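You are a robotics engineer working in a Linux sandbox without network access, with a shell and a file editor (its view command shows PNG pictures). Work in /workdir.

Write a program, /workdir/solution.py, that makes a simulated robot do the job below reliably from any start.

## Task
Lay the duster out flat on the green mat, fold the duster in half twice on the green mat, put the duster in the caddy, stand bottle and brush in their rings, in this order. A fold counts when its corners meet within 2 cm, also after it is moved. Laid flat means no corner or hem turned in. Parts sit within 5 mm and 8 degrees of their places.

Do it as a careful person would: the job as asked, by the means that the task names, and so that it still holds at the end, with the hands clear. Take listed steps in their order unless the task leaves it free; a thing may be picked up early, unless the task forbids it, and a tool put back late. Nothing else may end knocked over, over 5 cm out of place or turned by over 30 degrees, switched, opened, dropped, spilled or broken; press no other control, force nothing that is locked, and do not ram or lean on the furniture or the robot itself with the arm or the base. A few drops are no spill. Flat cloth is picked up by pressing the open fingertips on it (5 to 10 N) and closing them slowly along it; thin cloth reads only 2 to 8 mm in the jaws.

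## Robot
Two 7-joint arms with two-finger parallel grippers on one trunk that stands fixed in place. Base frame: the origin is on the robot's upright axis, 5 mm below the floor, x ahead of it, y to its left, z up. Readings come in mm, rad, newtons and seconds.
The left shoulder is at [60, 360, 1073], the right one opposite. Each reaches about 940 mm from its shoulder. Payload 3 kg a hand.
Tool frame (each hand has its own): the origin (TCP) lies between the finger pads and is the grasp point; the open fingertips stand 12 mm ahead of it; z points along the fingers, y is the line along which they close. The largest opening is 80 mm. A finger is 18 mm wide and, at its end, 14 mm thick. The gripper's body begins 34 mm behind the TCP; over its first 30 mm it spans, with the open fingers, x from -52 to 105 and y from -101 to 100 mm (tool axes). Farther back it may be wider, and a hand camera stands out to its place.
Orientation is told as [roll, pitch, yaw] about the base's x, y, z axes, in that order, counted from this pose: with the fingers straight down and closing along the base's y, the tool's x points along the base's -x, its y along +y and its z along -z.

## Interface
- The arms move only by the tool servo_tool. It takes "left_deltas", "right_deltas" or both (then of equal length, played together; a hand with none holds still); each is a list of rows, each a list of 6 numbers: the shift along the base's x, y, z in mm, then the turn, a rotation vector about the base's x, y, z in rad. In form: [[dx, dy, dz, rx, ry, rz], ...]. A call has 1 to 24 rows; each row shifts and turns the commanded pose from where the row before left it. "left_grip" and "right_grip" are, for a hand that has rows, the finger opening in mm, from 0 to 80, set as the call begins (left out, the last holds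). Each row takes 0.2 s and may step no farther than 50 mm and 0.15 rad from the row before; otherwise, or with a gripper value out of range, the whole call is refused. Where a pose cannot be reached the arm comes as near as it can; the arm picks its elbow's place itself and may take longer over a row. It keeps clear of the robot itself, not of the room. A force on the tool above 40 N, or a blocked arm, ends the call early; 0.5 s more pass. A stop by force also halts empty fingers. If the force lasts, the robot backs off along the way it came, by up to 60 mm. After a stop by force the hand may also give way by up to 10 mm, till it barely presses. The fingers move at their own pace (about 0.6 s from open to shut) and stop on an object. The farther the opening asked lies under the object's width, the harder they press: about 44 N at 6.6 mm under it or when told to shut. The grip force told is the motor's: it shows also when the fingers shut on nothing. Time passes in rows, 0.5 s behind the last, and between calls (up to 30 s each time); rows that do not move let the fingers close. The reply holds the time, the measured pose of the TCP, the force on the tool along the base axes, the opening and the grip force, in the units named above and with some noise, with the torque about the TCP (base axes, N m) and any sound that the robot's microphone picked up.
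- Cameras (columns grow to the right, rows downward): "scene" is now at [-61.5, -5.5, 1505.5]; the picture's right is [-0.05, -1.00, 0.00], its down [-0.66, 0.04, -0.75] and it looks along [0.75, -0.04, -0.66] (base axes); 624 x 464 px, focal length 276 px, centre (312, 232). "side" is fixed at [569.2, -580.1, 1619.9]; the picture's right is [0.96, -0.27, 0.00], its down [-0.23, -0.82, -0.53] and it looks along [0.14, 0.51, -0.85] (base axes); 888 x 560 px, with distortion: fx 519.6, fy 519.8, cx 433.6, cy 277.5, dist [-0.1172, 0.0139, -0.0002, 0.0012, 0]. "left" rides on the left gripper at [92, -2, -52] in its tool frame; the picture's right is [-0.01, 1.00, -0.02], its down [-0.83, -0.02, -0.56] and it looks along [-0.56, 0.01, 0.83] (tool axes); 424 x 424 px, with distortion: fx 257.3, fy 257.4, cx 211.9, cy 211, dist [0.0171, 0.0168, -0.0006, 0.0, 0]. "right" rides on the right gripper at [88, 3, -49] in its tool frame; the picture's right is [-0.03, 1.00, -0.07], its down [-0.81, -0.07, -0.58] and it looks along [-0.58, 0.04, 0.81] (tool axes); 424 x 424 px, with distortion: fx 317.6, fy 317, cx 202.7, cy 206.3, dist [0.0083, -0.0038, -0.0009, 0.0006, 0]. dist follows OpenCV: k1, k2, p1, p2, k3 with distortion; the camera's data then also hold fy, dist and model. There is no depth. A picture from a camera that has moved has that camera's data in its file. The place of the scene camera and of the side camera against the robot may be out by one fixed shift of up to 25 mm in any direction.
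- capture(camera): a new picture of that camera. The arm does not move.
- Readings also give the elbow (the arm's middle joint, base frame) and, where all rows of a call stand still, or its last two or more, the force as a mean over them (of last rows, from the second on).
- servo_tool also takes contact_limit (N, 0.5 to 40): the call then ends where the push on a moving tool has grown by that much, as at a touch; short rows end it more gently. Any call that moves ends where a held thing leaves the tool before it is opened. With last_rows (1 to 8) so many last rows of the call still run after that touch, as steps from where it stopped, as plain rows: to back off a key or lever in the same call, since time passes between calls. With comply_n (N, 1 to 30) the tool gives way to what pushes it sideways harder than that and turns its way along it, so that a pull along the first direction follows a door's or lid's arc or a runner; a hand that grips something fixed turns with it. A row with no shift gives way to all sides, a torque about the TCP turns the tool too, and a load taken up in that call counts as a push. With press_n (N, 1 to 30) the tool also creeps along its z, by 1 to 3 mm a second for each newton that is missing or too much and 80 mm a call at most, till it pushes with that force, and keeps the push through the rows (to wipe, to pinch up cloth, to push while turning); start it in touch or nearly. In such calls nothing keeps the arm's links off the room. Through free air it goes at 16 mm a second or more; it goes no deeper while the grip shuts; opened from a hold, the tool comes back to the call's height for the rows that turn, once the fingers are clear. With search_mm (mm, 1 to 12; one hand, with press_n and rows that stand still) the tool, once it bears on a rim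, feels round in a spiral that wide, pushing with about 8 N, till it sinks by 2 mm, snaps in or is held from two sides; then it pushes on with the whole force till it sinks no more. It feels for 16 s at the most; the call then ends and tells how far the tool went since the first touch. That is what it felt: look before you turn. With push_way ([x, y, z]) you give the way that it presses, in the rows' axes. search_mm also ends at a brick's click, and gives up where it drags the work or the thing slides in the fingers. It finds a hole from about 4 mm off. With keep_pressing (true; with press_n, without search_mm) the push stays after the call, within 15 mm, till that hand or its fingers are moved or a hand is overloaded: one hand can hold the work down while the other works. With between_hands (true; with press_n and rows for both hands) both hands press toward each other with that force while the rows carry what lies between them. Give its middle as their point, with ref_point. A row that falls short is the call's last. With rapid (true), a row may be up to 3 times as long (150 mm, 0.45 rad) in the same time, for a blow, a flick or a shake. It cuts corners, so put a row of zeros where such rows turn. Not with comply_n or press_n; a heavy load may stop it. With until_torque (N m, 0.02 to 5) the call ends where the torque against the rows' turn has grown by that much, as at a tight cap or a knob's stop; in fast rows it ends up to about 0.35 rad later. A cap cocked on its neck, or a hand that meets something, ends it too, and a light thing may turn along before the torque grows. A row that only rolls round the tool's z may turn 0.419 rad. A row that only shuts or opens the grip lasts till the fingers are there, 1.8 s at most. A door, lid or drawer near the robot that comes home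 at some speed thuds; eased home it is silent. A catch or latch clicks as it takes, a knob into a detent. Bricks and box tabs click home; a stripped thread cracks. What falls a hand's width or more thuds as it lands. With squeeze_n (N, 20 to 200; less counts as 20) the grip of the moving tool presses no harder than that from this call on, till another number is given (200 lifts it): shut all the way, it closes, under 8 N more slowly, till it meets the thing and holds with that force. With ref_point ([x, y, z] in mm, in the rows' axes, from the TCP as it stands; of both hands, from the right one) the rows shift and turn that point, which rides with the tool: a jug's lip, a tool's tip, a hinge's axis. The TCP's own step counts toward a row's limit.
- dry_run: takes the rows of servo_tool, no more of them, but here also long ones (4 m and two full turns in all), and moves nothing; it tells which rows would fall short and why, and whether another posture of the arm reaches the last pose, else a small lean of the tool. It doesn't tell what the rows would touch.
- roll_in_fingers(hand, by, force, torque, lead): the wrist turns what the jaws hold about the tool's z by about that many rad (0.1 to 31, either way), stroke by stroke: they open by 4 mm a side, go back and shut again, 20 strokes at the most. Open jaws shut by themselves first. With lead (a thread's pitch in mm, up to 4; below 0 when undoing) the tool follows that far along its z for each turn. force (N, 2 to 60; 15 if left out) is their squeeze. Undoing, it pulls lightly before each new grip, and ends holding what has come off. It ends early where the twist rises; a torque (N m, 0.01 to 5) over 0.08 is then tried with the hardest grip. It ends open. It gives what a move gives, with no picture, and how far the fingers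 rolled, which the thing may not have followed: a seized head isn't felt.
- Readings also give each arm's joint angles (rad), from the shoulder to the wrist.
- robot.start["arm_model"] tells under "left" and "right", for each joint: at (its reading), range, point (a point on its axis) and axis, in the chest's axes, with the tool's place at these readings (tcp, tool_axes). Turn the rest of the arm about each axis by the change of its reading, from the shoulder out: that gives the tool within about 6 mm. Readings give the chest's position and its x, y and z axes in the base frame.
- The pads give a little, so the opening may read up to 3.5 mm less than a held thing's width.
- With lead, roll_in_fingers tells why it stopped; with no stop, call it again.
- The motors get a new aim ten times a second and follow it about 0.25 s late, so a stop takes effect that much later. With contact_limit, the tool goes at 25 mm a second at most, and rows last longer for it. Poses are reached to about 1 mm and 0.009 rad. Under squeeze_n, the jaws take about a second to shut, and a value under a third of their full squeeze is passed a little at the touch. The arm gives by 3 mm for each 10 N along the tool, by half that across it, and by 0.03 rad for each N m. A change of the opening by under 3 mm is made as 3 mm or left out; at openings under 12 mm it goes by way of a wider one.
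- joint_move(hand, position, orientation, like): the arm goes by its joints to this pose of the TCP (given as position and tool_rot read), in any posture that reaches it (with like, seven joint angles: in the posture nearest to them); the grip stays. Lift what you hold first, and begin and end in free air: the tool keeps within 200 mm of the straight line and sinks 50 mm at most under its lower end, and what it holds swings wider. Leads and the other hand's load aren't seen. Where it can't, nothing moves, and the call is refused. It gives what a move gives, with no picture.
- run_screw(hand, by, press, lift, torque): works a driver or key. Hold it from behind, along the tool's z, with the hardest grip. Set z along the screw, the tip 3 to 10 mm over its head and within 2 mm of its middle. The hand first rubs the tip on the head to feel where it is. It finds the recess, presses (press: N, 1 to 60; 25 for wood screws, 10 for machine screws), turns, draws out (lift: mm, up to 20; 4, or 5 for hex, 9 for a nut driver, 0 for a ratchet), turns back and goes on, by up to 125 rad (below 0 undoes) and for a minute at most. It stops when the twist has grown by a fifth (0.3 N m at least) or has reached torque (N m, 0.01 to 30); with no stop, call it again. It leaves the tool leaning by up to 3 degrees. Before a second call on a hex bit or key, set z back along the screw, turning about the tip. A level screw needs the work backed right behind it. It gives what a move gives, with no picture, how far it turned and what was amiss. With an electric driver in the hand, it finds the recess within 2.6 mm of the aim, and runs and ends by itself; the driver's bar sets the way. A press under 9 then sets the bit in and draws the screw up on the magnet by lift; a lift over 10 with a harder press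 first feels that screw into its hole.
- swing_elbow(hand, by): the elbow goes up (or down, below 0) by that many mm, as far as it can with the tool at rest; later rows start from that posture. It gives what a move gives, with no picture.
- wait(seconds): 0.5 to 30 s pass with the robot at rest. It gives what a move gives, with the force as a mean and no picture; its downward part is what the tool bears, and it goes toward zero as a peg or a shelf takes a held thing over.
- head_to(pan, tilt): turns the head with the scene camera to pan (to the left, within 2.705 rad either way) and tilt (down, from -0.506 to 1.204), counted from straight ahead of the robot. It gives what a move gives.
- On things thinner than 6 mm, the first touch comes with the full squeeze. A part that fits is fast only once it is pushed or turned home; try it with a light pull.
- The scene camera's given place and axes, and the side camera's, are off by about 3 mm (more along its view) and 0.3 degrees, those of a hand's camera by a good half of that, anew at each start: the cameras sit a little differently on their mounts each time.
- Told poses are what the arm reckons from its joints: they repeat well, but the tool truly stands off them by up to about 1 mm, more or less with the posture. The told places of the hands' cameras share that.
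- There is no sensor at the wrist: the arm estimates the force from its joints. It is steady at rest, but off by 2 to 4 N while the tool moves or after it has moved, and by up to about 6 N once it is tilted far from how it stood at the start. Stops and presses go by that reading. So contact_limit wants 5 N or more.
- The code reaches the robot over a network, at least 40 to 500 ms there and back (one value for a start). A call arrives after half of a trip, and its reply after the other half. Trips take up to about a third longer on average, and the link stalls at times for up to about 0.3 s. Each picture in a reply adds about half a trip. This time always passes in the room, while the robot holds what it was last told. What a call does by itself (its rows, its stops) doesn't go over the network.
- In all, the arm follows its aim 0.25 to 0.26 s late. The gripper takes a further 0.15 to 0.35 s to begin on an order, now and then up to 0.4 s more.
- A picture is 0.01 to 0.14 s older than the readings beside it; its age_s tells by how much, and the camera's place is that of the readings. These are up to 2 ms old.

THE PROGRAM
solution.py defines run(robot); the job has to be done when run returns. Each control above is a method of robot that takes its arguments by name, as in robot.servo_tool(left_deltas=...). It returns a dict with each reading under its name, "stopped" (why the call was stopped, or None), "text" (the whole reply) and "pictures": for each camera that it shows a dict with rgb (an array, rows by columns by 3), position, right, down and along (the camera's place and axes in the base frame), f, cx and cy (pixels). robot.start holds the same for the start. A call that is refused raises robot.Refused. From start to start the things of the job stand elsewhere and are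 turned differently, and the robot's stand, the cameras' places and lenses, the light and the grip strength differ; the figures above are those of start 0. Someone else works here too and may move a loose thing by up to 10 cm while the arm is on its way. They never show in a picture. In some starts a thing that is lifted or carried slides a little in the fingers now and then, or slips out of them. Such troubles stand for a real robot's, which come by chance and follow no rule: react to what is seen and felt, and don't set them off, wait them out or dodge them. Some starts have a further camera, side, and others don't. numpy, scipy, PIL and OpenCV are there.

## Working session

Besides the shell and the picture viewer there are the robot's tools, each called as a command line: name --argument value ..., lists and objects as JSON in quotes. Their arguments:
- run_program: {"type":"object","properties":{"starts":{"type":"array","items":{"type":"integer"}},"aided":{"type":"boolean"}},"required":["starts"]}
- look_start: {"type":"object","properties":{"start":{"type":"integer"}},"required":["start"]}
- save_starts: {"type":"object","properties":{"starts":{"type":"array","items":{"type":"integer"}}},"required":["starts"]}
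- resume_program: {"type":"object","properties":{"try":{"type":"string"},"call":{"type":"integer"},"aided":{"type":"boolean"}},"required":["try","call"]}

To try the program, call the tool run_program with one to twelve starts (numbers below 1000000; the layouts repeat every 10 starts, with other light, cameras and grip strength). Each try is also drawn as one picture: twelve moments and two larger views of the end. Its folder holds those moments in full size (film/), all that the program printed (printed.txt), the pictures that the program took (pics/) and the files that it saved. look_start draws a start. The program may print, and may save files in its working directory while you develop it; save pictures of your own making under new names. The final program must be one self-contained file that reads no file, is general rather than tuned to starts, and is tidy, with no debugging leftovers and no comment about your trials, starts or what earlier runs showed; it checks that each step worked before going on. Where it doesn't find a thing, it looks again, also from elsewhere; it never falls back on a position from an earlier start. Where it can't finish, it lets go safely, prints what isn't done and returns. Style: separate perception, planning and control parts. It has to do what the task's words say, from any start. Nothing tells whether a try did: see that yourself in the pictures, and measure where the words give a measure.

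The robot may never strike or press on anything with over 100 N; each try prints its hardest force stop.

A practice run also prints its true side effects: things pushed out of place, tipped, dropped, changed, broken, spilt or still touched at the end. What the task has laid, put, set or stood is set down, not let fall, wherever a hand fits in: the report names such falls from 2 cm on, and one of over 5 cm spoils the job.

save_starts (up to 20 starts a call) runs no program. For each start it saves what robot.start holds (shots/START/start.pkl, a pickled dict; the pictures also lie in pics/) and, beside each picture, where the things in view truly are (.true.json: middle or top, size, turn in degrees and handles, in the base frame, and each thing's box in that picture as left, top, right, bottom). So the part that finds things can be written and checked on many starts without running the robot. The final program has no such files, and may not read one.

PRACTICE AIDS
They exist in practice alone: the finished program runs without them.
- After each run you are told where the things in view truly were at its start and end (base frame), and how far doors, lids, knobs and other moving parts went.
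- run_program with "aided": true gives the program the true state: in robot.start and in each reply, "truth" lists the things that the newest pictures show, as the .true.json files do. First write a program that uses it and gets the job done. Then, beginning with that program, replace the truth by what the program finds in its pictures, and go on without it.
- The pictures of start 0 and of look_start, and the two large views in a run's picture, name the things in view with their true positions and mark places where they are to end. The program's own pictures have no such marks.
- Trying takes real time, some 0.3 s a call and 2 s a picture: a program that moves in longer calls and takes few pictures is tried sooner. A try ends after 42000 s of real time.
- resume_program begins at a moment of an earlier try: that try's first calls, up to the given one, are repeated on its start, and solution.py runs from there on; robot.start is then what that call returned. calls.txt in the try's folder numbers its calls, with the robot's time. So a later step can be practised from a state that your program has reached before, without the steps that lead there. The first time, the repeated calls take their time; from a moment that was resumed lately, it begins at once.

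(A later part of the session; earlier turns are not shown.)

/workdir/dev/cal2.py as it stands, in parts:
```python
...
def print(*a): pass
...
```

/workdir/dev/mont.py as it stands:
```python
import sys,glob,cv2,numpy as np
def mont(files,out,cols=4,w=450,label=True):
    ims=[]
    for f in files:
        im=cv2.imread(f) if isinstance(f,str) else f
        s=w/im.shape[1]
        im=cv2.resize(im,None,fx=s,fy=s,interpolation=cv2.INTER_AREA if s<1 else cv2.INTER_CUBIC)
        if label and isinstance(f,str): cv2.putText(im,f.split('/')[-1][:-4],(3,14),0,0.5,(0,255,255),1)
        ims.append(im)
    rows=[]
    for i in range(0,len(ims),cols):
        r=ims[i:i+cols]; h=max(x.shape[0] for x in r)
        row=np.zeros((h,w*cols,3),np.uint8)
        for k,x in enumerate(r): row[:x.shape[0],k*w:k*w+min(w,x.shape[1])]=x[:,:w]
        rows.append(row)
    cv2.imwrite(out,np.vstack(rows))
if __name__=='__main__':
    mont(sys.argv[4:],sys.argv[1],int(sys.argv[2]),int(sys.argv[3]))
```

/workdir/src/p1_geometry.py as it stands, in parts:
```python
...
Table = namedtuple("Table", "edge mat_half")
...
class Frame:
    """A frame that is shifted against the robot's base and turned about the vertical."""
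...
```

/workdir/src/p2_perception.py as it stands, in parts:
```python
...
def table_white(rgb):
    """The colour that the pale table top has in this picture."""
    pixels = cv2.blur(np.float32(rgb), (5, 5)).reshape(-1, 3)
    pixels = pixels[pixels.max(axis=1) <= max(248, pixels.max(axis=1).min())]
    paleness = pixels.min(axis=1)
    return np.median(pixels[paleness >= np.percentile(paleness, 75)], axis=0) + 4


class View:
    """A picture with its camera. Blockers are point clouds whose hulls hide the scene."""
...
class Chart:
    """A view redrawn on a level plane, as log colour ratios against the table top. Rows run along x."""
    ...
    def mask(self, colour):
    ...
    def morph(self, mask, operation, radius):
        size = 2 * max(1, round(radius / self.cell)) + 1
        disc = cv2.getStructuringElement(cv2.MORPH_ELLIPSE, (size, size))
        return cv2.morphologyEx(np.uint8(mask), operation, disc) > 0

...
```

```bash
cd /workdir && cat src/p4_control.py src/p5_job.py
```

```text
# ----------------------------------------------------------------------------------------------------------------
# Control
# ----------------------------------------------------------------------------------------------------------------

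class Rig:
    """The robot, spoken to in the work frame."""

    def __init__(self, robot, frame):
        self.robot, self.reading = robot, robot.start
        self.whites, self.cameras = {}, {}
        self.frame, self.aims = frame, {}
        self.resync(HANDS)

    def use_frame(self, frame):
        self.frame = frame
        self.resync(HANDS)

    def arms(self):
        start = self.robot.start
        return {hand: Arm(start["arm_model"][hand], start["chest position"], self.frame) for hand in HANDS}

    def pose(self, hand):
        axes = Rotation.from_euler("xyz", self.reading[f"{hand}_tool_rot"]).as_matrix() @ FINGERS_DOWN
        return Pose(self.frame.from_base(self.reading[f"{hand}_position"]), self.frame.axes.T @ axes)

    def angles(self, hand):
        return np.array(self.reading[f"{hand}_joint angles"], float)

    def opening(self, hand):
        return self.reading[f"{hand}_gripper_width"]

    def resync(self, hands):
        self.aims.update({hand: self.pose(hand) for hand in hands})

    def look(self, camera):
        picture = self.robot.capture(camera=camera)["pictures"][camera]
        fingers = [held_at(self.pose(camera), finger)
                   for finger in finger_shapes(self.opening(camera))] if camera in HANDS else ()
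        white = self.whites[camera] if camera in self.whites else table_white(picture["rgb"])
        return View(picture, self.frame, white, fingers)

    def camera(self, hand):
        """The hand camera's pose in the tool's frame, and its focal length."""
        if hand not in self.cameras:
            view, tool = self.look(hand), self.pose(hand)
            self.cameras[hand] = Pose((view.eye - tool.point) @ tool.axes, tool.axes.T @ view.axes), view.picture["f"]
        return self.cameras[hand]

    def servo(self, rows, grip, **options):
        for hand in rows:
            options[f"{hand}_deltas"] = rows[hand]
            if grip is not None:
                options[f"{hand}_grip"] = float(grip)
        self.reading = self.robot.servo_tool(**options)
        return self.reading["stopped"]

    def glide(self, paths, step=40.0, swing=0.14, grip=None, **options):
        """Leads the hands together through their poses. Returns why they were stopped, or None."""
        rows = {hand: [] for hand in paths}
        for goals in zip(*paths.values()):
            changes = np.array([np.r_[goal.point - self.aims[hand].point,
                                      Rotation.from_matrix(goal.axes @ self.aims[hand].axes.T).as_rotvec()]
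                                for hand, goal in zip(paths, goals)])
            count = 1 + int(max(length(changes[:, :3]).max() / step, length(changes[:, 3:]).max() / swing))
            for hand, goal, change in zip(paths, goals, changes):
                rows[hand] += [(change.reshape(2, 3) @ self.frame.axes.T / count).ravel().tolist()] * count
                self.aims[hand] = goal
        for first in range(0, max(map(len, rows.values())), 24):
            if self.servo({hand: rows[hand][first:first + 24] for hand in paths}, grip, **options):
                self.resync(paths)
                return self.reading["stopped"]
        self.resync([hand for hand in paths if length(self.pose(hand).point - self.aims[hand].point) > 2.5])
        return None

    def arrived(self, hand, goal, tolerance=8.0):
        pose = self.pose(hand)
        twist = Rotation.from_matrix(pose.axes @ goal.axes.T).magnitude()
        return length(pose.point - goal.point) < tolerance and twist < 0.1

    def move(self, paths, **options):
        """Glides, and makes sure that the hands got there."""
        stopped = self.glide(paths, **options)
        if stopped:
            raise Setback(f"a move was cut short ({stopped})")
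        if not all(self.arrived(hand, poses[-1], 14.0) for hand, poses in paths.items()):
            raise Setback("a hand fell short of its place")

    def pause(self, hands, rows, grip=None, **options):
        self.servo({hand: [[0.0] * 6] * rows for hand in hands}, grip, **options)
        if options or self.reading["stopped"]:
            self.resync(hands)

    def rise(self, hands, height, **options):
        self.glide({hand: [raised(self.aims[hand], height)] for hand in hands}, **options)

    def take_posture(self, hand, pose, posture):
        self.reading = self.robot.joint_move(
            hand=hand, position=self.frame.to_base(pose.point).tolist(), like=posture.tolist(),
            orientation=Rotation.from_matrix(self.frame.axes @ pose.axes @ FINGERS_DOWN).as_euler("xyz").tolist())
        self.resync([hand])

    def press_down(self, poses, above, force):
        """Lowers the hands on to what lies at most that far above the poses, and presses on it."""
        self.move({hand: [raised(pose, above)] for hand, pose in poses.items()}, step=25)
        self.glide({hand: [pose] for hand, pose in poses.items()}, step=2.5, contact_limit=5)
        self.pause(poses, 3, press_n=force, push_way=[0, 0, -1])
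# ----------------------------------------------------------------------------------------------------------------
# The job
# ----------------------------------------------------------------------------------------------------------------

class Job:
    """The steps of the task, each of which looks, acts and checks."""

    def __init__(self, robot):
        self.rig = Rig(robot, Frame((0.0, 0.0, USUAL_TABLE_HEIGHT), 0.0))
        self.planner = Planner(self.rig.arms(), 0.0)
        self.table = self.caddy = self.duster = None
        self.resting = set()

    # Getting about

    def approach(self, plan, grip=WIDE_OPEN, alone=True):
        """Takes a hand to the beginning of its plan."""
        rig, hand = self.rig, plan.hand
        for other in HANDS:
            if alone and other != hand:
                self.park(other)
        self.resting.discard(hand)
        if rig.glide({hand: self.planner.transit(rig.angles(hand), plan)}, step=49, swing=0.149, grip=grip):
            raise Setback(f"the {hand} hand was held up on its way")
        if not rig.arrived(hand, plan.poses[0]) or np.abs(rig.angles(hand) - plan.posture).max() > 1.2:
            log("posture", hand, rig.angles(hand), plan.posture, rig.pose(hand).point - plan.poses[0].point)  #D
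            rig.rise([hand], max(0.0, 260 - rig.pose(hand).point[2]))
            rig.take_posture(hand, raised(plan.poses[0], max(0.0, 260 - plan.poses[0].point[2])), plan.posture)
            rig.move({hand: plan.poses[:1]})

    def park(self, hand):
        if hand not in self.resting:
            self.approach(self.planner.rest(hand), alone=False)
            self.resting.add(hand)

    def view(self, hand, target, half, slant=(0.0, 0.0)):
        self.approach(self.planner.lookout(hand, self.rig.camera(hand), at(target), half, slant))
        return self.rig.look(hand)

    # Survey

    def survey(self):
        rig = self.rig
        for hand in HANDS:
            self.park(hand)
        near = spot_patch(rig.look("scene"), "green", (750, 0), np.array([400.0, 900.0]), 0.0, 30000)
        views = [self.view("right", near - (20, 0), 290, (0.0, slant)) for slant in (0.15, -0.25)]
        rig.whites["right"] = views[0].white
        height = mat_height(views, near)
        mat, half = find_mat(views, near, height)
        self.settle(Frame(rig.frame.to_base(at(mat.centre, height)), mat.yaw), -half[0] - 30)
        spot = self.planner.stroke("right", [np.array([-110.0, 20.0])], [0.0], [(0.0, 0.0)])
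        self.approach(spot, grip=36)
        rig.press_down({"right": raised(spot.poses[1], -8)}, 20, 5)
        height = rig.pose("right").point[2] - FINGERTIP
        log("touch", height)  #D
        rig.rise(["right"], 90)
        views = [View(view.picture, rig.frame, view.white) for view in views]
        mat, half = find_mat(views, np.zeros(2), height)
        frame = Frame(rig.frame.to_base(at(mat.centre, height)), rig.frame.yaw + mat.yaw)
        edge = np.mean([find_table_edge(View(view.picture, frame, view.white), half) for view in views])
        self.settle(frame, edge)
        self.table = Table(edge, half)
        self.locate_caddy()
        self.duster = spot_patch(rig.look("scene"), "red", (0, -150), np.array([200.0, 330.0]), 15.0, 6000)

    def settle(self, frame, edge):
        self.rig.use_frame(frame)
        self.planner = Planner(self.rig.arms(), edge)

    def note_caddy(self, caddy):
        self.caddy = caddy
        self.planner.note_caddy(caddy)

    def locate_caddy(self):
        for hand in HANDS:
            self.park(hand)
        near = spot_patch(self.rig.look("scene"), "yellow", (0, 300), np.array([210.0, 500.0]), 20.0, 20000)
        view = self.view("left", near, 230)
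        self.rig.whites["left"] = view.white
        self.note_caddy(find_caddy(view, near))

    # The duster

    def see_duster(self, half, height, slants=((0.0, 0.0),)):
        views = [self.view("right", self.duster, half, slant) for slant in slants]
        outline = find_duster(views, self.table, self.duster, half + 60.0, height)
        self.duster = middle(outline)
        return outline

    def stroke(self, plans, opening, above, force, step):
        rig = self.rig
        for plan in plans:
            self.approach(plan, grip=opening, alone=len(plans) == 1)
        rig.press_down({plan.hand: plan.poses[1] for plan in plans}, above, force)
        log("pressed", [round(rig.pose(plan.hand).point[2] - plan.poses[1].point[2], 1) for plan in plans])  #D
        paths = {plan.hand: [raised(pose, rig.pose(plan.hand).point[2] - plan.poses[1].point[2])
                             for pose in plan.poses[2:]] for plan in plans}
        rig.glide(paths, step=step, swing=0.1, press_n=force, push_way=[0, 0, -1])
        rig.rise(paths, 80)

    def tug(self, tip, goal):
        plan = self.planner.tug(tip, goal)
        log("tug", plan.hand, tip.point, plan.poses[-1].point)  #D
        self.stroke([plan], 0.0, 14, 7, 12)
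        self.duster = goal + 200 * unit(self.duster - goal)

    def slide_sheet(self, start, goal):
        pair = self.planner.shift_sheet(start, Place(start.centre + 1.05 * (goal.centre - start.centre), start.yaw + 1.05 * (goal.yaw - start.yaw)))
        self.stroke([pair.right, pair.left], 0.0, 10, 6, 12)
        self.duster = goal.centre

    def slide_pack(self, start, goal):
        plan = self.planner.shift("right", start, goal, np.zeros(2), (0.0, np.pi), WIDE_OPEN)
        self.stroke([plan], WIDE_OPEN, 30, 5, 8)
        self.duster = goal.centre

    def spread(self):
        outline = self.see_duster(170, LAYER, ((0.0, 0.0), (0.0, 0.9)))
        tips = find_tips(outline)
        log("tips", [(t.point, round(t.angle, 2)) for t in tips])  #D
        tip = max(tips, key=lambda t: t.point[1] - 0.2 * t.point[0] - 30 * t.angle)
        tip = hook_tip(self, tip)  #D
        self.tug(tip, np.array([X["x"], 170.0]))
        goal = Place(np.array([-12.0, -30.0]), 0.0)
        for _ in range(7):
            outline = self.see_duster(250, LAYER)
            quad = Quad(outline)
            log("quad", quad.centre, round(quad.yaw, 2), quad.sides, quad.bluntness, round(quad.raggedness), round(area(quad.outline) / 900))  #D
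            if quad.sides.min() < 282 or quad.bluntness.max() > 14 or quad.raggedness > 16:
                square = fit_square(outline)
                if area(outline) > 0.72 * DUSTER_SIDE ** 2 and (abs(square.yaw) > 0.3 or square.centre[0] > -20):
                    self.slide_sheet(Place(square.centre, wrap(square.yaw - 0.4, np.pi / 2) + 0.4), Place(np.array([-55.0, -30.0]), 0.0))
                    continue
                corners = rectangle(square, DUSTER_SIDE / 2)
                short = [-cv2.pointPolygonTest(np.float32(outline), tuple(corner), True) for corner in corners]
                worst = int(np.argmax(short))
                tips = [tip for tip in find_tips(outline, 16) if length(corners - tip.point).argmin() == worst]
                log("short", np.array(short), [(t.point, round(t.angle, 2)) for t in tips])  #D
                if not tips:
                    raise Setback("not flat")
                tip = min(tips, key=lambda tip: tip.angle)
                self.tug(tip, corners[worst] + 15 * unit(corners[worst] - square.centre) + 15 * unit(corners[worst] - tip.point))
            elif length(quad.centre - goal.centre) < 15 and abs(quad.yaw) < 0.06:
                return quad
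            else:
                self.slide_sheet(Place(quad.centre, wrap(quad.yaw - 0.4, np.pi / 2) + 0.4), goal)
        raise Setback("not aligned")

    def fold(self, grips, yaw, arc):
        rig, plans = self.rig, {}
        for hand, (y, hem) in grips.items():
            plans[hand] = self.planner.fold(hand, y, hem, yaw, arc, plans.get("left"))
            log("fold plan", hand, y, hem, plans[hand].poses[-1].axes[:, 2] * 10, round(plans[hand].score, 2))  #D
        for plan in reversed(plans.values()):
            self.approach(plan, alone=len(plans) == 1)
        rig.move({hand: plan.poses[1:len(SCOOP)] for hand, plan in plans.items()}, step=20)
        peek(self, plans)  #D
        rig.pause(plans, 2, grip=0)
        log("scooped", [rig.opening(hand) for hand in plans])  #D
        peek(self, plans)  #D
        rig.move({hand: plan.poses[len(SCOOP):] for hand, plan in plans.items()}, step=18)
        peek(self, plans)  #D
        rig.pause(plans, 2, grip=WIDE_OPEN)
        rig.glide({hand: [Pose(rig.aims[hand].point + (15, 0, 70), rig.aims[hand].axes)] for hand in plans}, step=15)

    def fold_once(self, quad):
        edge = self.table.edge
        depth = quad.sides[[0, 2]].mean()
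        goal = Place(np.array([edge - OVERHANG + depth / 2, -30.0]), 0.0)
        place = Place(quad.centre, quad.yaw)
        for _ in range(3):
            self.slide_sheet(place, goal)
            quad = Quad(self.see_duster(210, LAYER))
            hem = quad.corners[1:3]
            yaw = heading(hem[0] - hem[1]) - np.pi / 2
            place = Place(hem.mean(axis=0) - depth / 2 * towards(yaw), yaw)
            log("at edge", place.centre - goal.centre, round(yaw, 3), quad.corners.round().tolist())  #D
            if np.abs(hem[:, 0] - depth - edge + OVERHANG).max() < 7:
                break
        back = hem[:, 0].mean() - (-self.table.mat_half[0] + 158)
        grips = {}
        for hand, near, far in (("left", *quad.corners[[0, 1]]), ("right", *quad.corners[[3, 2]])):
            inward = -SIDE[hand] * FOLD_INSET
            grips[hand] = near[1] + inward, far + (-back, inward)
        self.fold(grips, quad.yaw, FIRST_ARC)
        self.duster = np.array([-100.0, -30.0])
        quad = Quad(self.see_duster(190, 2 * LAYER))
        log("strip", quad.centre, round(quad.yaw, 2), quad.sides, quad.bluntness, round(quad.raggedness))  #D
        return quad

    def fold_twice(self, quad):
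        edge = self.table.edge
        depth = quad.sides[3]
        goal = Place(np.array([edge - OVERHANG + depth / 2, -40.0]), np.pi / 2)
        place = Place(quad.centre, quad.yaw)
        for _ in range(3):
            self.slide_pack(place, Place(goal.centre, goal.yaw + 0.03 * (goal.yaw - place.yaw)))
            quad = Quad(self.see_duster(190, 2 * LAYER))
            hem = quad.corners[1:3]
            yaw = heading(quad.corners[2] - quad.corners[3])
            place = Place(hem.mean(axis=0) - depth / 2 * towards(yaw), yaw + np.pi / 2)
            log("at edge", place.centre - goal.centre, round(yaw, 3), quad.corners.round().tolist())  #D
            if abs(place.centre[0] - goal.centre[0]) < 5 and abs(yaw) < 0.04:
                break
        back = hem[:, 0].mean() - (-self.table.mat_half[0] + 170)
        self.fold({"right": (quad.corners[0, 1] - STRIP_INSET, hem[0] - (back, STRIP_INSET))}, yaw, SECOND_ARC)
        self.duster = np.array([-90.0, -40.0])
        quad = Quad(self.see_duster(130, 4 * LAYER))
        log("stack", quad.centre, round(quad.yaw, 2), quad.sides, quad.bluntness, round(quad.raggedness))  #D
        return quad


FOLD_INSET = 18.0
STRIP_INSET = 50.0


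def run(robot):
    job = Job(robot)
    job.survey()
    job.fold_twice(job.fold_once(job.spread()))
```

```bash
cd /workdir && cat dev/tail.py dev/x1.py dev/build.py dev/lg.sh
```

```text
# ---- debug tail
import time, pickle, traceback, builtins
np.set_printoptions(precision=1, suppress=True, linewidth=220, legacy="1.25")
_LOG = open("log.txt", "w"); _G = dict(n=0, truth={}, t0=time.time(), t=0, job=None, views=[])
def log(*a): builtins.print(f"[{time.time()-_G['t0']:4.0f}/{_G['t']:5.1f}]", *[round(x, 2) if isinstance(x, float) else x for x in a], file=_LOG, flush=True)
def own():
    d = _G["truth"].get("duster")
    return _G["job"].rig.frame.from_base(np.array(d["own_corners"])) if d else None
def tell(tag):
    C = own()
    if C is None: return
    d = _G["truth"]["duster"]; near = [(f"{i}{j}", (C[i] - C[j]).round().astype(int).tolist()) for i in range(4) for j in range(4) if (C[i, 2], i) > (C[j, 2], j) and length(C[i] - C[j]) < 90]
    log("  TRUE", tag, C.round().astype(int).tolist(), "open", d["lies_open"], "top", round(d["top_z"] - _G["job"].rig.frame.origin[2]), *near)
def show(charts, borders, tag="v"):
    for chart in charts:
        im = np.uint8((chart.rgb / chart.view.white * 200).clip(0, 255))[..., ::-1].copy(); im[~chart.seen] //= 2
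        for b in borders:
            q = np.int32((b - chart.corner) / chart.cell); im[q[::3, 0], q[::3, 1]] = (255, 255, 0)
        im = im[::-1, ::-1].copy(); C = own()
        for i, q in enumerate(C if C is not None else []):
            r, c = np.array(im.shape[:2]) - 1 - np.int32((chart.drawn(q[:2], q[2]) - chart.corner) / chart.cell)
            cv2.circle(im, (int(c), int(r)), 3, (255, 0, 0), 1); cv2.putText(im, str(i), (int(c) + 5, int(r)), 0, 0.5, (255, 0, 0))
        _G["n"] += 1; cv2.imwrite(f"{tag}{_G['n']:02d}.png", im)
    tell(f"v{_G['n']}")
def peek(job, hands):
    if PEEK:
        for h in hands: job.rig.look(h)
        tell("peek")
PEEK = False
def hook_tip(job, tip): return tip
class _Spy:
    def __init__(self, robot): self._r = robot; self.start = self._note(robot.start); self.Refused = robot.Refused
    def _note(self, r):
        _G["t"] = r.get("time_s", _G["t"]); tr = r.get("truth") or []
        for t in tr.get("things", tr) if isinstance(tr, dict) else tr: _G["truth"][t["name"] + ("_top" if "top" in t else "")] = t
        return r
    def __getattr__(self, name):
        def call(**kw):
            r = self._note(getattr(self._r, name)(**kw)); _G["calls"] = _G.get("calls", 0) + 1
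            if r.get("stopped") and ("contact_limit" not in kw or "40" in r["stopped"]): log("  STOP", name, r["stopped"][:150])
            return r
        return call
_init, _look, _run = Job.__init__, Rig.look, run
def _spy_init(self, robot): _G["job"] = self; _init(self, robot)
def _spy_look(self, camera):
    v = _look(self, camera); _G["views"].append(dict(camera=camera, picture=v.picture, white=v.white, free=v.free, truth=dict(_G["truth"]), frame=(self.frame.origin, self.frame.yaw), n=_G["n"], t=_G["t"])); return v
Job.__init__, Rig.look = _spy_init, _spy_look
def setup(robot): pass
def run(robot):
    _G["rng"] = np.random.default_rng(int(sum(1000 * p["f"] + p["cx"] for p in robot.start["pictures"].values())))
    setup(robot)
    try: _run(_Spy(robot))
    except Exception: log(traceback.format_exc())
    log("END calls", _G.get("calls")); pickle.dump(dict(views=_G["views"], table=_G["job"].table and tuple(_G["job"].table)), open("views.pkl", "wb"))
PEEK = True
def hook_tip(job, tip):
    C = own(); log("tip error", tip.point - C[2, :2], tip.inward)
    if length(tip.point - C[2, :2]) > 15: return Tip(C[2, :2], unit(job.duster - C[2, :2]), 1.5)
    return tip

X = {}
def setup(robot):
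    r = _G["rng"]; X.update(x=r.choice([0.0, 60.0])); log("X", X)
import sys,glob,re
src="".join(open(f).read().rstrip()+"\n\n\n" for f in sorted(glob.glob('/workdir/src/p*.py'))).rstrip()+"\n"
if sys.argv[1:]==['final']:
    src="".join(l for l in src.splitlines(True) if not l.rstrip().endswith('#D'))
else:
    src+=open('/workdir/dev/tail.py').read()+"".join(open(f).read() for f in sys.argv[1:])
compile(src,'solution.py','exec'); open('/workdir/solution.py','w').write(src); print(len(src.splitlines()),'lines')

import ast,builtins,symtable
G={}; import os; os.chdir('/workdir/tmp'); exec(compile(src,'solution.py','exec'),G)
def walk(t):
    for y in t.get_symbols():
        if t.get_name()!='top' and y.is_global() and y.is_referenced() and y.get_name() not in G and not hasattr(builtins,y.get_name()): print('UNDEFINED',t.get_name(),y.get_name())
    for c in t.get_children(): walk(c)
walk(symtable.symtable(src,'s','exec'))
tree=ast.parse(src); attrs={}
for c in [n for n in tree.body if isinstance(n,ast.ClassDef)]:
    attrs[c.name]=set(dir(G[c.name]))|{n.attr for n in ast.walk(c) if isinstance(n,ast.Attribute) and isinstance(n.ctx,ast.Store)}
for c in tree.body:
    for n in ast.walk(c):
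        if isinstance(n,ast.Attribute):
            o=ast.unparse(n.value).split('.')[-1]; k={'rig':'Rig','planner':'Planner','job':'Job','chart':'Chart','quad':'Quad','self':getattr(c,'name',None)}.get(o)
            if k in attrs and n.attr not in attrs[k] and k!='_Spy': print('NO ATTR',n.lineno,ast.unparse(n))
for d in /workdir/runs/$1_*; do echo "== ${d##*_}"; grep -v -E '^\s+(~|\^|try: _run|File .* in run$)|^$|Traceback|no plan' $d/log.txt | grep -E "${2:-.}" | sed -E 's/^\[ *[0-9]+\/ *([0-9]+)\.[0-9]\]/\1/; s/array//g; s/np.float64//g; s/ +/ /g; s/\[ /[/g; s/, /,/g' | cut -c1-${3:-220}; done
```

```bash
cd /workdir && ls runs | tail -20; ls runs/026_start47 runs/026_start47/pics; sh dev/lg.sh 026 | head -90
```

```text
021_start41
021_start42
021_start43
021_start44
021_start45
021_start46
021_start47
021_start48
021_start49
022_start48
023_start47
023_start48
024_start47
024_start48
025_start47
025_start48
026_start47
026_start48
027_start48
028_start48
runs/026_start47:
calls.txt
film
film.png
log.txt
pics
printed.txt
solution.py
v01.png
v02.png
v03.png
v04.png
v05.png
v06.png
v07.png
v08.png
v09.png
v10.png
v11.png
v12.png
v13.png
views.pkl

runs/026_start47/pics:
000_left.json
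000_left.png
000_right.json
000_right.png
000_scene.json
000_scene.png
000_side.json
000_side.png
003_scene.json
003_scene.png
004_right.json
004_right.png
007_right.json
007_right.png
009_right.json
009_right.png
019_scene.json
019_scene.png
020_left.json
020_left.png
022_left.json
022_left.png
023_scene.json
023_scene.png
027_right.json
027_right.png
029_right.json
029_right.png
044_right.json
044_right.png
059_right.json
059_right.png
072_right.json
072_right.png
086_right.json
086_right.png
098_right.json
098_right.png
110_right.json
110_right.png
116_left.json
116_left.png
117_right.json
117_right.png
119_left.json
119_left.png
120_right.json
120_right.png
124_left.json
124_left.png
125_right.json
125_right.png
131_right.json
131_right.png
140_right.json
140_right.png
149_right.json
149_right.png
158_right.json
158_right.png
162_right.json
162_right.png
164_right.json
164_right.png
167_right.json
167_right.png
172_right.json
172_right.png
== start47
0 X {'x': 0.0}
21 touch 5.5
41 TRUE v2 [[11,-305,1],[126,-352,1],[8,-170,3],[-133,-308,3]] open 0.35 top 58
41 tips [(([142.3,-347.5]),1.62),(([76.1,-190.2]),2.29),(([8.7,-167.5]),2.03),(([-97.7,-219. ]),2.12),(([-135.2,-308.8]),1.59)]
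41 tip error [0.9 2.1] [0.6 -0.8]
41 tug right [8.7 -167.5] [-0.6 159.5 17.5]
55 pressed [-0.5]
71 TRUE v3 [[85,-264,1],[180,-75,2],[-2,169,8],[-160,-85,3]] open 0.83 top 28
71 quad [34.1 -56.8] -0.65 [306.1 243.9 312.8 334. ] [15.2 15.6 16.3 9.3] 14 94
90 pressed [-0.1,-1.0]
105 TRUE v4 [[-207,-188,1],[101,-170,1],[95,135,9],[-186,120,3]] open 0.93 top 20
105 quad [-77.2 -30.6] 0.03 [378.3 305.5 363.8 311.9] [77.9 7.2 4.6 0.6] 71 107
105 short [5.4 5.9 7.7 -12. ] [(([104.,-175.]),2.03)]
105 tug right [104. -175.] [131.2 -171.9 21.8]
118 pressed [-1.9]
130 TRUE v5 [[-169,-211,1],[144,-174,2],[104,139,8],[-192,101,3]] open 0.98 top 16
130 quad [-28.5 -37.4] 0.1 [311. 317.9 319.1 318.7] [5.3 3.9 2.2 9.9] 7 111
143 pressed [-0.2,-1.0]
157 TRUE v6 [[-163,-190,1],[146,-181,1],[129,131,8],[-163,122,3]] open 0.95 top 18
157 quad [-15. -28.6] 0.01 [305.7 321.4 317.3 321.5] [6. 2.8 3. 5. ] 5 111
169 pressed [-0.6,-0.9]
179 TRUE v7 [[-229,-183,-26],[65,-193,1],[66,122,8],[-238,126,-15]] open 0.95 top 14
179 at edge [5.5 -8.3] -0.02 [[-233.0,133.0],[72.0,119.0],[67.0,-200.0],[-226.0,-191.0]]
191 pressed [-0.5,-1.1]
199 TRUE v8 [[-227,-178,-27],[61,-184,2],[53,128,7],[-243,129,-20]] open 0.93 top 14
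199 at edge [-3.5 -5.8] 0.01 [[-239.0,141.0],[58.0,126.0],[63.0,-194.0],[-223.0,-181.0]]
199 fold plan left 122.65 [-24.6 108.5] [-2.3 0. -9.7] 2.89
199 fold plan right -163.24 [-20.4 -175.8] [-3.8 -3.9 -8.4] 2.92
216 TRUE peek [[-227,-178,-27],[61,-184,2],[53,128,7],[-245,127,-5]] open 0.93 top 14
218 scooped [3.4,0.0]
218 TRUE peek [[-225,-179,-17],[61,-184,1],[53,128,7],[-223,126,23]] open 0.92 top 30
226 TRUE peek [[-220,-101,-44],[28,-131,1],[-43,178,7],[-52,112,44]] open 0.61 top 54 ('32',[-9,-65,37])
238 TRUE v9 [[-220,-100,-43],[28,-131,1],[-43,178,8],[-36,103,42]] open 0.61 top 42 ('32',[7,-74,34])
238 strip [-98.8 4.7] 0.05 [114.4 324.4 278. 330.6] [4. 4.3 8.2 0.4] 17
246 pressed [4.3]
256 TRUE v10 [[-227,-161,-16],[40,-107,1],[-207,71,8],[-134,51,19]] open 0.51 top 52 ('32',[73,-20,11])
256 at edge [-87. -76.6] -0.11 [[-204.0,93.0],[72.0,-72.0],[-82.0,-198.0],[-268.0,-177.0]]
266 pressed [2.4]
276 TRUE v11 [[-146,-101,1],[107,1,1],[-177,116,8],[-102,112,20]] open 0.5 top 52 ('32',[75,-4,12])
276 at edge [25.1 99.6] -1.02 [[-164.0,146.0],[135.0,13.0],[-76.0,-175.0],[-189.0,8.0]]
284 pressed [6.8]
293 TRUE v12 [[12,-194,1],[54,72,2],[-205,-97,8],[-151,-41,18]] open 0.51 top 50 ('32',[54,56,10])
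293 at edge [3.4 4. ] -0.05 [[-223.0,-77.0],[56.0,100.0],[116.0,-188.0],[-115.0,-177.0]]
293 fold plan right -127.46 [-40.5 49.9] [-4.1 -2. -8.9] 2.79
302 TRUE peek [[12,-194,1],[54,72,2],[-205,-97,8],[-151,-41,18]] open 0.51 top 50 ('32',[54,56,10])
304 scooped [0.0]
304 TRUE peek [[12,-194,1],[54,72,2],[-205,-97,8],[-151,-41,18]] open 0.51 top 50 ('32',[54,56,10])
312 TRUE peek [[12,-194,1],[54,72,2],[-205,-97,8],[-151,-41,18]] open 0.51 top 50 ('32',[54,56,10])
321 TRUE v13 [[12,-194,1],[54,72,2],[-205,-97,8],[-151,-41,18]] open 0.51 top 50 ('32',[54,56,10])
321 stack [-29.1 -79.4] 0.71 [302.2 203. 180.3 239.7] [14.4 27.6 8. 47.9] 74
321 END calls 141
== start48
0 X {'x': 60.0}
20 touch 7.9
42 TRUE v2 [[23,-284,3],[138,-309,3],[15,-148,4],[-121,-305,5]] open 0.35 top 64
42 tips [(([-124.3,-309.7]),1.44),(([153.1,-296.7]),1.43),(([90. ,-170.6]),1.98),(([15.5,-147. ]),1.86),(([-74.1,-195.2]),2.08)]
42 tip error [0.7 1.2] [0.6 -0.8]
42 tug right [15.5 -147. ] [52.1 147.5 22.1]
57 pressed [-0.8]
75 TRUE v3 [[59,-308,3],[174,-142,6],[67,143,5],[-141,-85,5]] open 0.79 top 27
75 quad [46.8 -88.7] -0.83 [306.7 233. 301.6 331.9] [12. 17.5 9.4 4.4] 15 90
88 posture left [0.3 0.9 0.4 1.2 -0.3 1. 0.5] [0.7 1.1 -0.1 1. 0.1 1. 0.4] [35.3 82.2 72.4]
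 job.fold_twice(job.fold_once(job.spread()))
 File "solution.py",line 980,in spread
 self.slide_sheet(Place(square.centre,wrap(square.yaw - 0.4,np.pi / 2) + 0.4),Place(np.([-55.0,-30.0]),0.0))
 File "solution.py",line 957,in slide_sheet
 self.stroke([pair.right,pair.left],0.0,10,6,12)
 File "solution.py",line 941,in stroke
 self.approach(plan,grip=opening,alone=len(plans) == 1)
 File "solution.py",line 875,in approach
 rig.take_posture(hand,raised(plan.poses[0],max(0.0,260 - plan.poses[0].point[2])),plan.posture)
 File "solution.py",line 836,in take_posture
 self.reading = self.robot.joint_move(
 hand=hand,position=self.frame.to_base(pose.point).tolist(),like=posture.tolist(),
 orientation=Rotation.from_matrix(self.frame.axes @ pose.axes @ FINGERS_DOWN).as_euler("xyz").tolist())
 File "solution.py",line 1109,in call
 r = self._note(getattr(self._r,name)(**kw)); _G["calls"] = _G.get("calls",0) + 1
Refused: it found no way there; nothing moved
89 END calls 39
```

View /workdir/start0/pics/000_side.png

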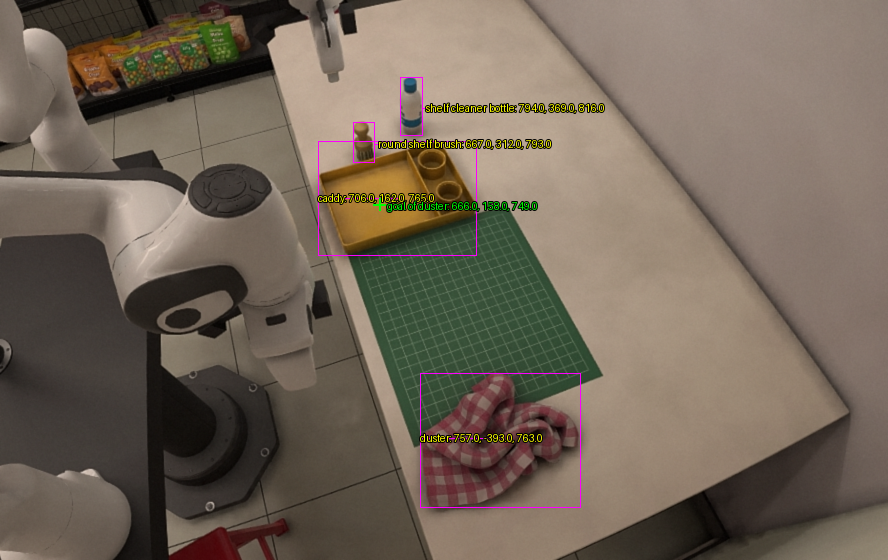

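```bash
cd /workdir && python dev/mont.py tmp/a.png 3 400 runs/026_start47/pics/116_left.png runs/026_start47/pics/117_right.png runs/026_start47/pics/119_left.png runs/026_start47/pics/120_right.png runs/026_start47/pics/124_left.png runs/026_start47/pics/003_scene.png; cat dev/test_static.py; head -5 runs/026_start47/calls.txt
```

```text
import os,sys,glob,pickle,time,builtins; os.chdir('/workdir/tmp')
exec(open('/workdir/src/p1_geometry.py').read()+open('/workdir/src/p2_perception.py').read())
np.set_printoptions(precision=1,suppress=True,linewidth=220,legacy='1.25')
V='-v' in sys.argv
def print(*a): 
    if V: builtins.print('   ',*a)
def fingers(p,R,w=80):
    return [p+np.vstack([box_points([-13,13],[s*(w/2-3),s*(w/2+19)],[-12,15]),box_points([-13,13],[s*(w/2+5),s*(w/2+50)],[-45])])@R.T for s in (1,-1)]
for d in sorted(glob.glob('/workdir/runs/020_*')):
    D=pickle.load(open(d+'/data.pkl','rb')); T=D['truth']; t0=time.time()
    W={'scene':table_white(D['scene'][0]['rgb']),'r':table_white(D['mat'][0]['rgb']),'l':table_white(D['caddy'][0]['rgb'])}
    def view(k,F):
        pic,m=D[k]
        return View(pic,F,W['scene' if k=='scene' else 'r' if 'mat' in k else 'l'],[F.from_base(x) for x in fingers(*m)] if m else ())
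    F=Frame([0,0,740],0)
    c=spot_patch(view('scene',F),'green',(750,0),np.array([400.,900]),0,30000)
    vs=[view(k,F) for k in('mat','mat2')]
    z=mat_height(vs,c); pl,half=find_mat(vs,c,z)
    F=Frame(F.to_base(at(pl.centre,z)),pl.yaw); m=T['green mat_top']
    e=[find_table_edge(view(k,F),half) for k in ('mat','mat2')]
    cc=spot_patch(view('scene',F),'yellow',(0,300),np.array([210.,500]),20,20000)
    out=[]
    tc=F.from_base(T['caddy']['centre'])[:2]
    for k in ('caddy','things','brush'):
        cd=find_caddy(view(k,F),cc)
        out.append(None if cd is None else np.r_[cd.centre-tc,np.degrees(cd.yaw+F.yaw)-T['caddy']['yaw']-90])
        if k=='caddy': caddy=cd
    for part,name in ((BOTTLE,'shelf cleaner bottle'),(BRUSH,'round shelf brush')):
        t=F.from_base(T[name]['centre'])[:2]
        for k in ('things',part.name):
            p=find_part(view(k,F),part,t+20,200,caddy); out.append(None if p is None else p-t)
    builtins.print(d[-2:],'f',int(D['mat'][0]['f']),int(D['caddy'][0]['f']),'mat',F.origin-m['top'],round(np.degrees(F.yaw)-m['yaw']-90,1),half,'edge',np.array(e),*out,round(time.time()-t0,1))
1 2.2 s servo_tool
2 4.0 s servo_tool
3 4.1 s capture
4 4.4 s capture
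5 9.4 s servo_tool
```

View /workdir/tmp/a.png

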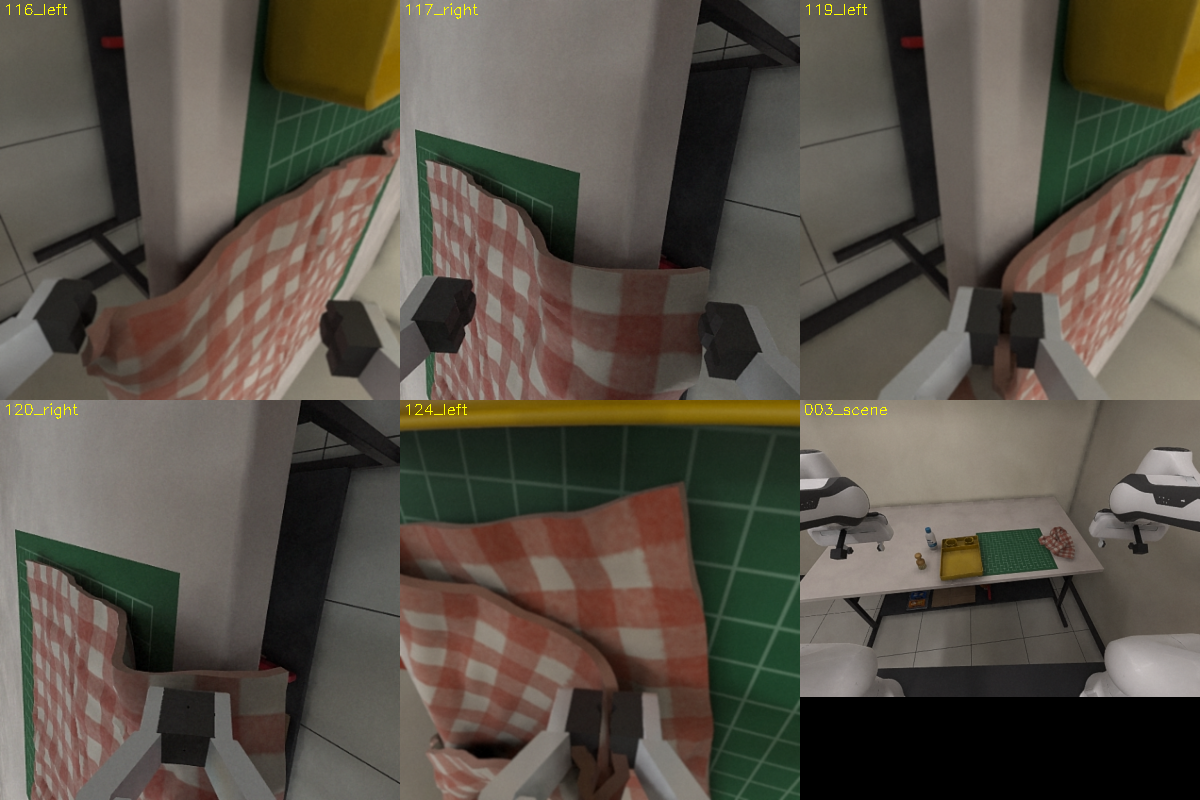

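```bash
cd /workdir && sed -i 's/^def print(\*a): /def log(*a): /' dev/test_static.py && python dev/test_static.py | cut -c1-220; python dev/mont.py tmp/a.png 4 330 runs/026_start47/v0[3-8].png runs/026_start48/v03.png runs/026_start48/v01.png
```

```text
10 f 316 319 mat [ 0.8 -3.2  0.5] -0.4 [180.  207.2] edge [-209.8 -210. ] [-1.5 -4.  -0.5] [-0.8 -3.8 -0.5] [-2.2 -3.9 -0.9] [-0.2 -3.1] [-0.9 -2.7] [-0.1 -4.1] [ 0.5 -3.6] 3.4
13 f 287 277 mat [-5.1 -1.3 -1. ] -0.5 [178.9 209.1] edge [-210.  -209.2] [-5.   0.1 -0.2] [-4.8 -1.5 -0.1] None [-3.8 -0. ] [-2.7 -1. ] [-3.9  0.5] [-2.1 -0.3] 2.2
30 f 320 289 mat [-2.8  0.2  1. ] -0.0 [180.  209.4] edge [-209.1 -210. ] [-1.8 -3.2 -0.4] [ 0.5 -3.3 -0. ] [-5.7 -3.7 -0.7] [-2.6 -3.1] [-3.4 -2.8] [-0.7 -3.7] [-1.3 -3.3] 2.4
31 f 289 296 mat [-1.6 -1.7  3.5] 0.2 [179.7 209.5] edge [-210.2 -209.7] [-4.8 -0.9  0. ] [-4.1  0.4  0.2] [-9.9 -2.5 -0.4] [-3.1  0.7] [-6.6 -0.9] [-0.8 -0.3] [-3.3 -1.2] 2.7
32 f 260 304 mat [-0.  -3.2 -2. ] -0.4 [179.7 209.1] edge [-210.  -209.3] [-4.3 -5.1 -0.4] [-3.3 -8.  -0.5] [-5.5 -8.7 -0.7] [-2.5 -4.7] [-1.6 -3.9] [-2.1 -4.7] [-0.9 -3.5] 2.7
33 f 314 295 mat [ 0.  -3.   1.5] -0.3 [179.5 208.9] edge [-209.3 -209.3] [-7.2  0.2  0. ] [-5.2 -1.3 -0.1] [ 43.5 -24.2  89.9] [-6.6 -0.9] [-6.6 -1.2] [-4.2 -0.6] [-3.9 -0.9] 2.3
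34 f 307 290 mat [-4.2 -2.4 -1. ] -0.5 [179.8 209.8] edge [-209.5 -209.3] [ 1.2 -3.6 -0.4] [ 0.8 -4.7 -0.6] None [ 2.4 -2. ] [ 2.  -1.2] [ 2.3 -1. ] [ 3.9 -0.8] 2.3
35 f 276 254 mat [-0.5 -1.   2. ] 0.1 [179.4 209.1] edge [-209.8 -209.8] [-2.4 -2.5 -0. ] [-1.2 -4.5 -0.1] [-3.  -4.2 -0.5] [-1.8 -2.1] [-3.2 -1.5] [-0.9 -3.8] [-1.3 -2.7] 2.5
36 f 259 284 mat [-0.5  3.  -4.5] -0.2 [180.1 210.3] edge [-210.1 -210. ] [-5.3 -1.6 -0.4] [-4.9 -3.9 -0.2] [-4.4 -4.7 -0.6] [-3.5 -2.3] [-2.9 -3.1] [-4.9 -2.6] [-3.1 -2.6] 2.0
37 f 335 292 mat [-1.3 -1.5  0. ] -0.2 [178.5 207.8] edge [-209.8 -209.9] [-0.7  0.3 -0.3] [-2.   0.3 -0.5] [-4.   0.2 -0.7] [-1.6  0.8] [-2.5  1.2] [-2.   0.5] [-1.7  0.6] 1.9
38 f 327 317 mat [-1.5  0.9  3. ] 0.0 [179.4 209.1] edge [-209.7 -209.4] [-1.5 -2.5  0.4] [-0.  -2.2  0.3] [-2.4 -2.1  0.1] [-0.3 -2. ] [-3.3 -1.5] [ 0.1 -2.3] [-1.8 -1.5] 2.1
39 f 292 270 mat [-0.3 -2.1  2.5] -0.2 [178.7 208.3] edge [-209.1 -208.1] [-5.5 -1.   0.2] [-2.5  1.5 -0.2] [-7.1 -1.2 -0.7] [-5.8 -2.6] [-3.7 -2.4] [-1.9 -1.4] [-0.7 -1.7] 2.0
```

View /workdir/tmp/a.png

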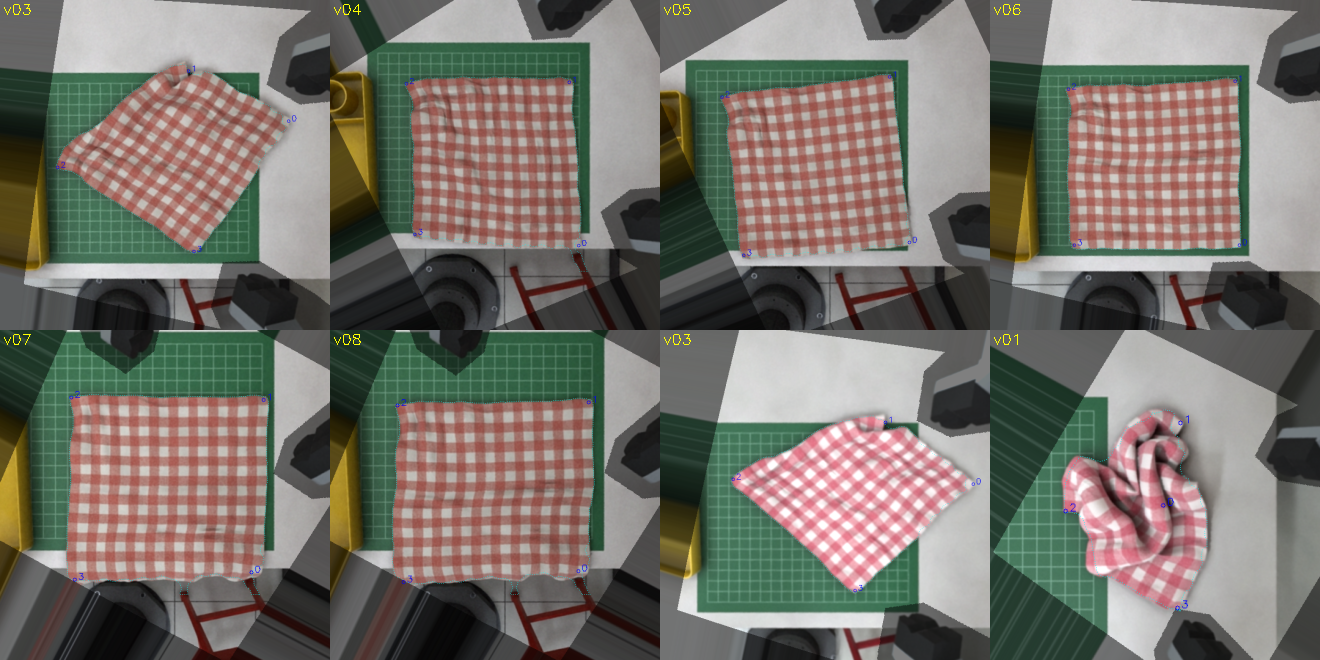

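```bash
cd /workdir && cat > dev/lib.py <<'E'
import os,sys,glob,pickle,time,builtins; os.chdir('/workdir/tmp')
exec("".join(open(f).read()+"\n" for f in sorted(glob.glob('/workdir/src/p*.py'))))
np.set_printoptions(precision=2,suppress=True,linewidth=220,legacy='1.25')
def log(*a):
    if '-v' in sys.argv: print('   ',*a)
def show(*a): pass
def load(run):
    D=pickle.load(open(glob.glob(f'/workdir/runs/{run}/views.pkl')[0],'rb')); out=[]
    for v in D['views']:
        F=Frame(*v['frame']); w=View(v['picture'],F,v['white']); w.free=v['free']; w.info=v; w.frame=F; out.append(w)
    return out, D['table'] and Table(*D['table'])
E
cat > tmp/t.py <<'E'
exec(open('/workdir/dev/lib.py').read())
for d in sorted(glob.glob('/workdir/runs/020_*')):
    D=pickle.load(open(d+'/data.pkl','rb')); T=D['truth']; m=T['green mat_top']; F=Frame(m['top'],np.radians(m['yaw']+90)); W=table_white(D['mat'][0]['rgb'])
    a=[];b=[];la=[];lb=[]
    for k in('mat','mat2'):
        c=Chart(View(D[k][0],F,W),(0,0),480.,0.); r=c.morph(c.mask('red'),cv2.MORPH_ERODE,2); x=c.grid[...,0]
        a+=list(c.redness[r&(x>-200)]); b+=list(c.redness[r&(x<-215)]); la+=list(c.light[r&(x>-200)]); lb+=list(c.light[r&(x<-215)])
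    P=lambda a,q:np.percentile(a,q) if len(a)>20 else None
    print(d[-2:],'cloth',P(a,[10,50,90,99]),P(la,[1,10,50]),'stool',P(b,[5,25,50]),P(lb,[50,95]))
E
python tmp/t.py; python - <<'E'
import json,glob
for s in range(10):
    for f in glob.glob(f'/workdir/shots/{s}/pics/*scene.true.json'):
        t=json.load(open(f)); t=t.get('things',t) if isinstance(t,dict) else t
        d=[x for x in t if x['name']=='duster']
        if d and s<3: print(s,d[0])
E
```

```text
10 cloth [0.33 0.4  0.6  0.66] [-1.34 -0.8  -0.45] stool [0.6  0.66 0.76] [-1.33 -1.08]
13 cloth [0.33 0.41 0.62 0.67] [-0.94 -0.62 -0.34] stool [0.53 0.72 0.88] [-1.16 -0.83]
30 cloth [0.27 0.34 0.51 0.56] [-1.39 -0.82 -0.51] stool [0.58 0.65 0.68] [-1.24 -1.16]
31 cloth [0.38 0.49 0.76 0.84] [-1.42 -0.85 -0.53] stool [0.74 0.91 1.08] [-1.42 -1.19]
32 cloth [0.31 0.39 0.59 0.64] [-1.59 -0.95 -0.52] stool [0.71 0.96 1.15] [-1.57 -1.26]
33 cloth [0.36 0.44 0.67 0.73] [-1.14 -0.73 -0.46] stool [0.67 0.84 0.98] [-1.27 -1.  ]
34 cloth [0.26 0.33 0.47 0.51] [-1.46 -0.89 -0.64] stool [0.63 0.72 0.84] [-1.36 -1.14]
35 cloth [0.32 0.4  0.61 0.67] [-1.51 -0.94 -0.56] stool [0.61 0.77 0.9 ] [-1.17 -0.94]
36 cloth [0.32 0.4  0.62 0.67] [-1.51 -0.89 -0.58] stool [0.72 0.9  1.03] [-1.3 -1.1]
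37 cloth [0.3  0.38 0.55 0.61] [-1.7  -1.04 -0.66] stool [0.58 0.64 0.69] [-1.37 -1.11]
38 cloth [0.36 0.43 0.65 0.7 ] [-1.27 -0.87 -0.58] stool [0.82 0.95 1.03] [-1.48 -1.2 ]
39 cloth [0.34 0.41 0.62 0.68] [-1.55 -1.03 -0.69] stool [0.6  0.79 0.93] [-1.53 -1.25]
0 {'name': 'duster', 'centre': [757.0, -393.0, 763.0], 'corners': [[792.0, -290.0, 753.0], [629.0, -355.0, 752.0], [609.0, -460.0, 749.0], [868.0, -434.0, 748.0]], 'top_z': 804.0, 'own_corners': [[747.0, -414.0, 747.0], [868.0, -434.0, 748.0], [732.0, -291.0, 749.0], [609.0, -460.0, 749.0]], 'lies_open': 0.36, 'box': [374, 231, 432, 264]}
1 {'name': 'duster', 'centre': [824.0, -272.0, 763.0], 'corners': [[841.0, -161.0, 754.0], [711.0, -250.0, 749.0], [689.0, -323.0, 748.0], [937.0, -311.0, 745.0]], 'top_z': 801.0, 'own_corners': [[815.0, -294.0, 745.0], [937.0, -311.0, 745.0], [765.0, -173.0, 747.0], [689.0, -323.0, 748.0]], 'lies_open': 0.32, 'box': [356, 199, 405, 241]}
2 {'name': 'duster', 'centre': [795.0, -375.0, 764.0], 'corners': [[714.0, -277.0, 772.0], [646.0, -338.0, 750.0], [872.0, -480.0, 748.0], [868.0, -279.0, 754.0]], 'top_z': 803.0, 'own_corners': [[777.0, -391.0, 747.0], [872.0, -480.0, 748.0], [825.0, -267.0, 749.0], [646.0, -338.0, 750.0]], 'lies_open': 0.34, 'box': [354, 205, 404, 252]}
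```

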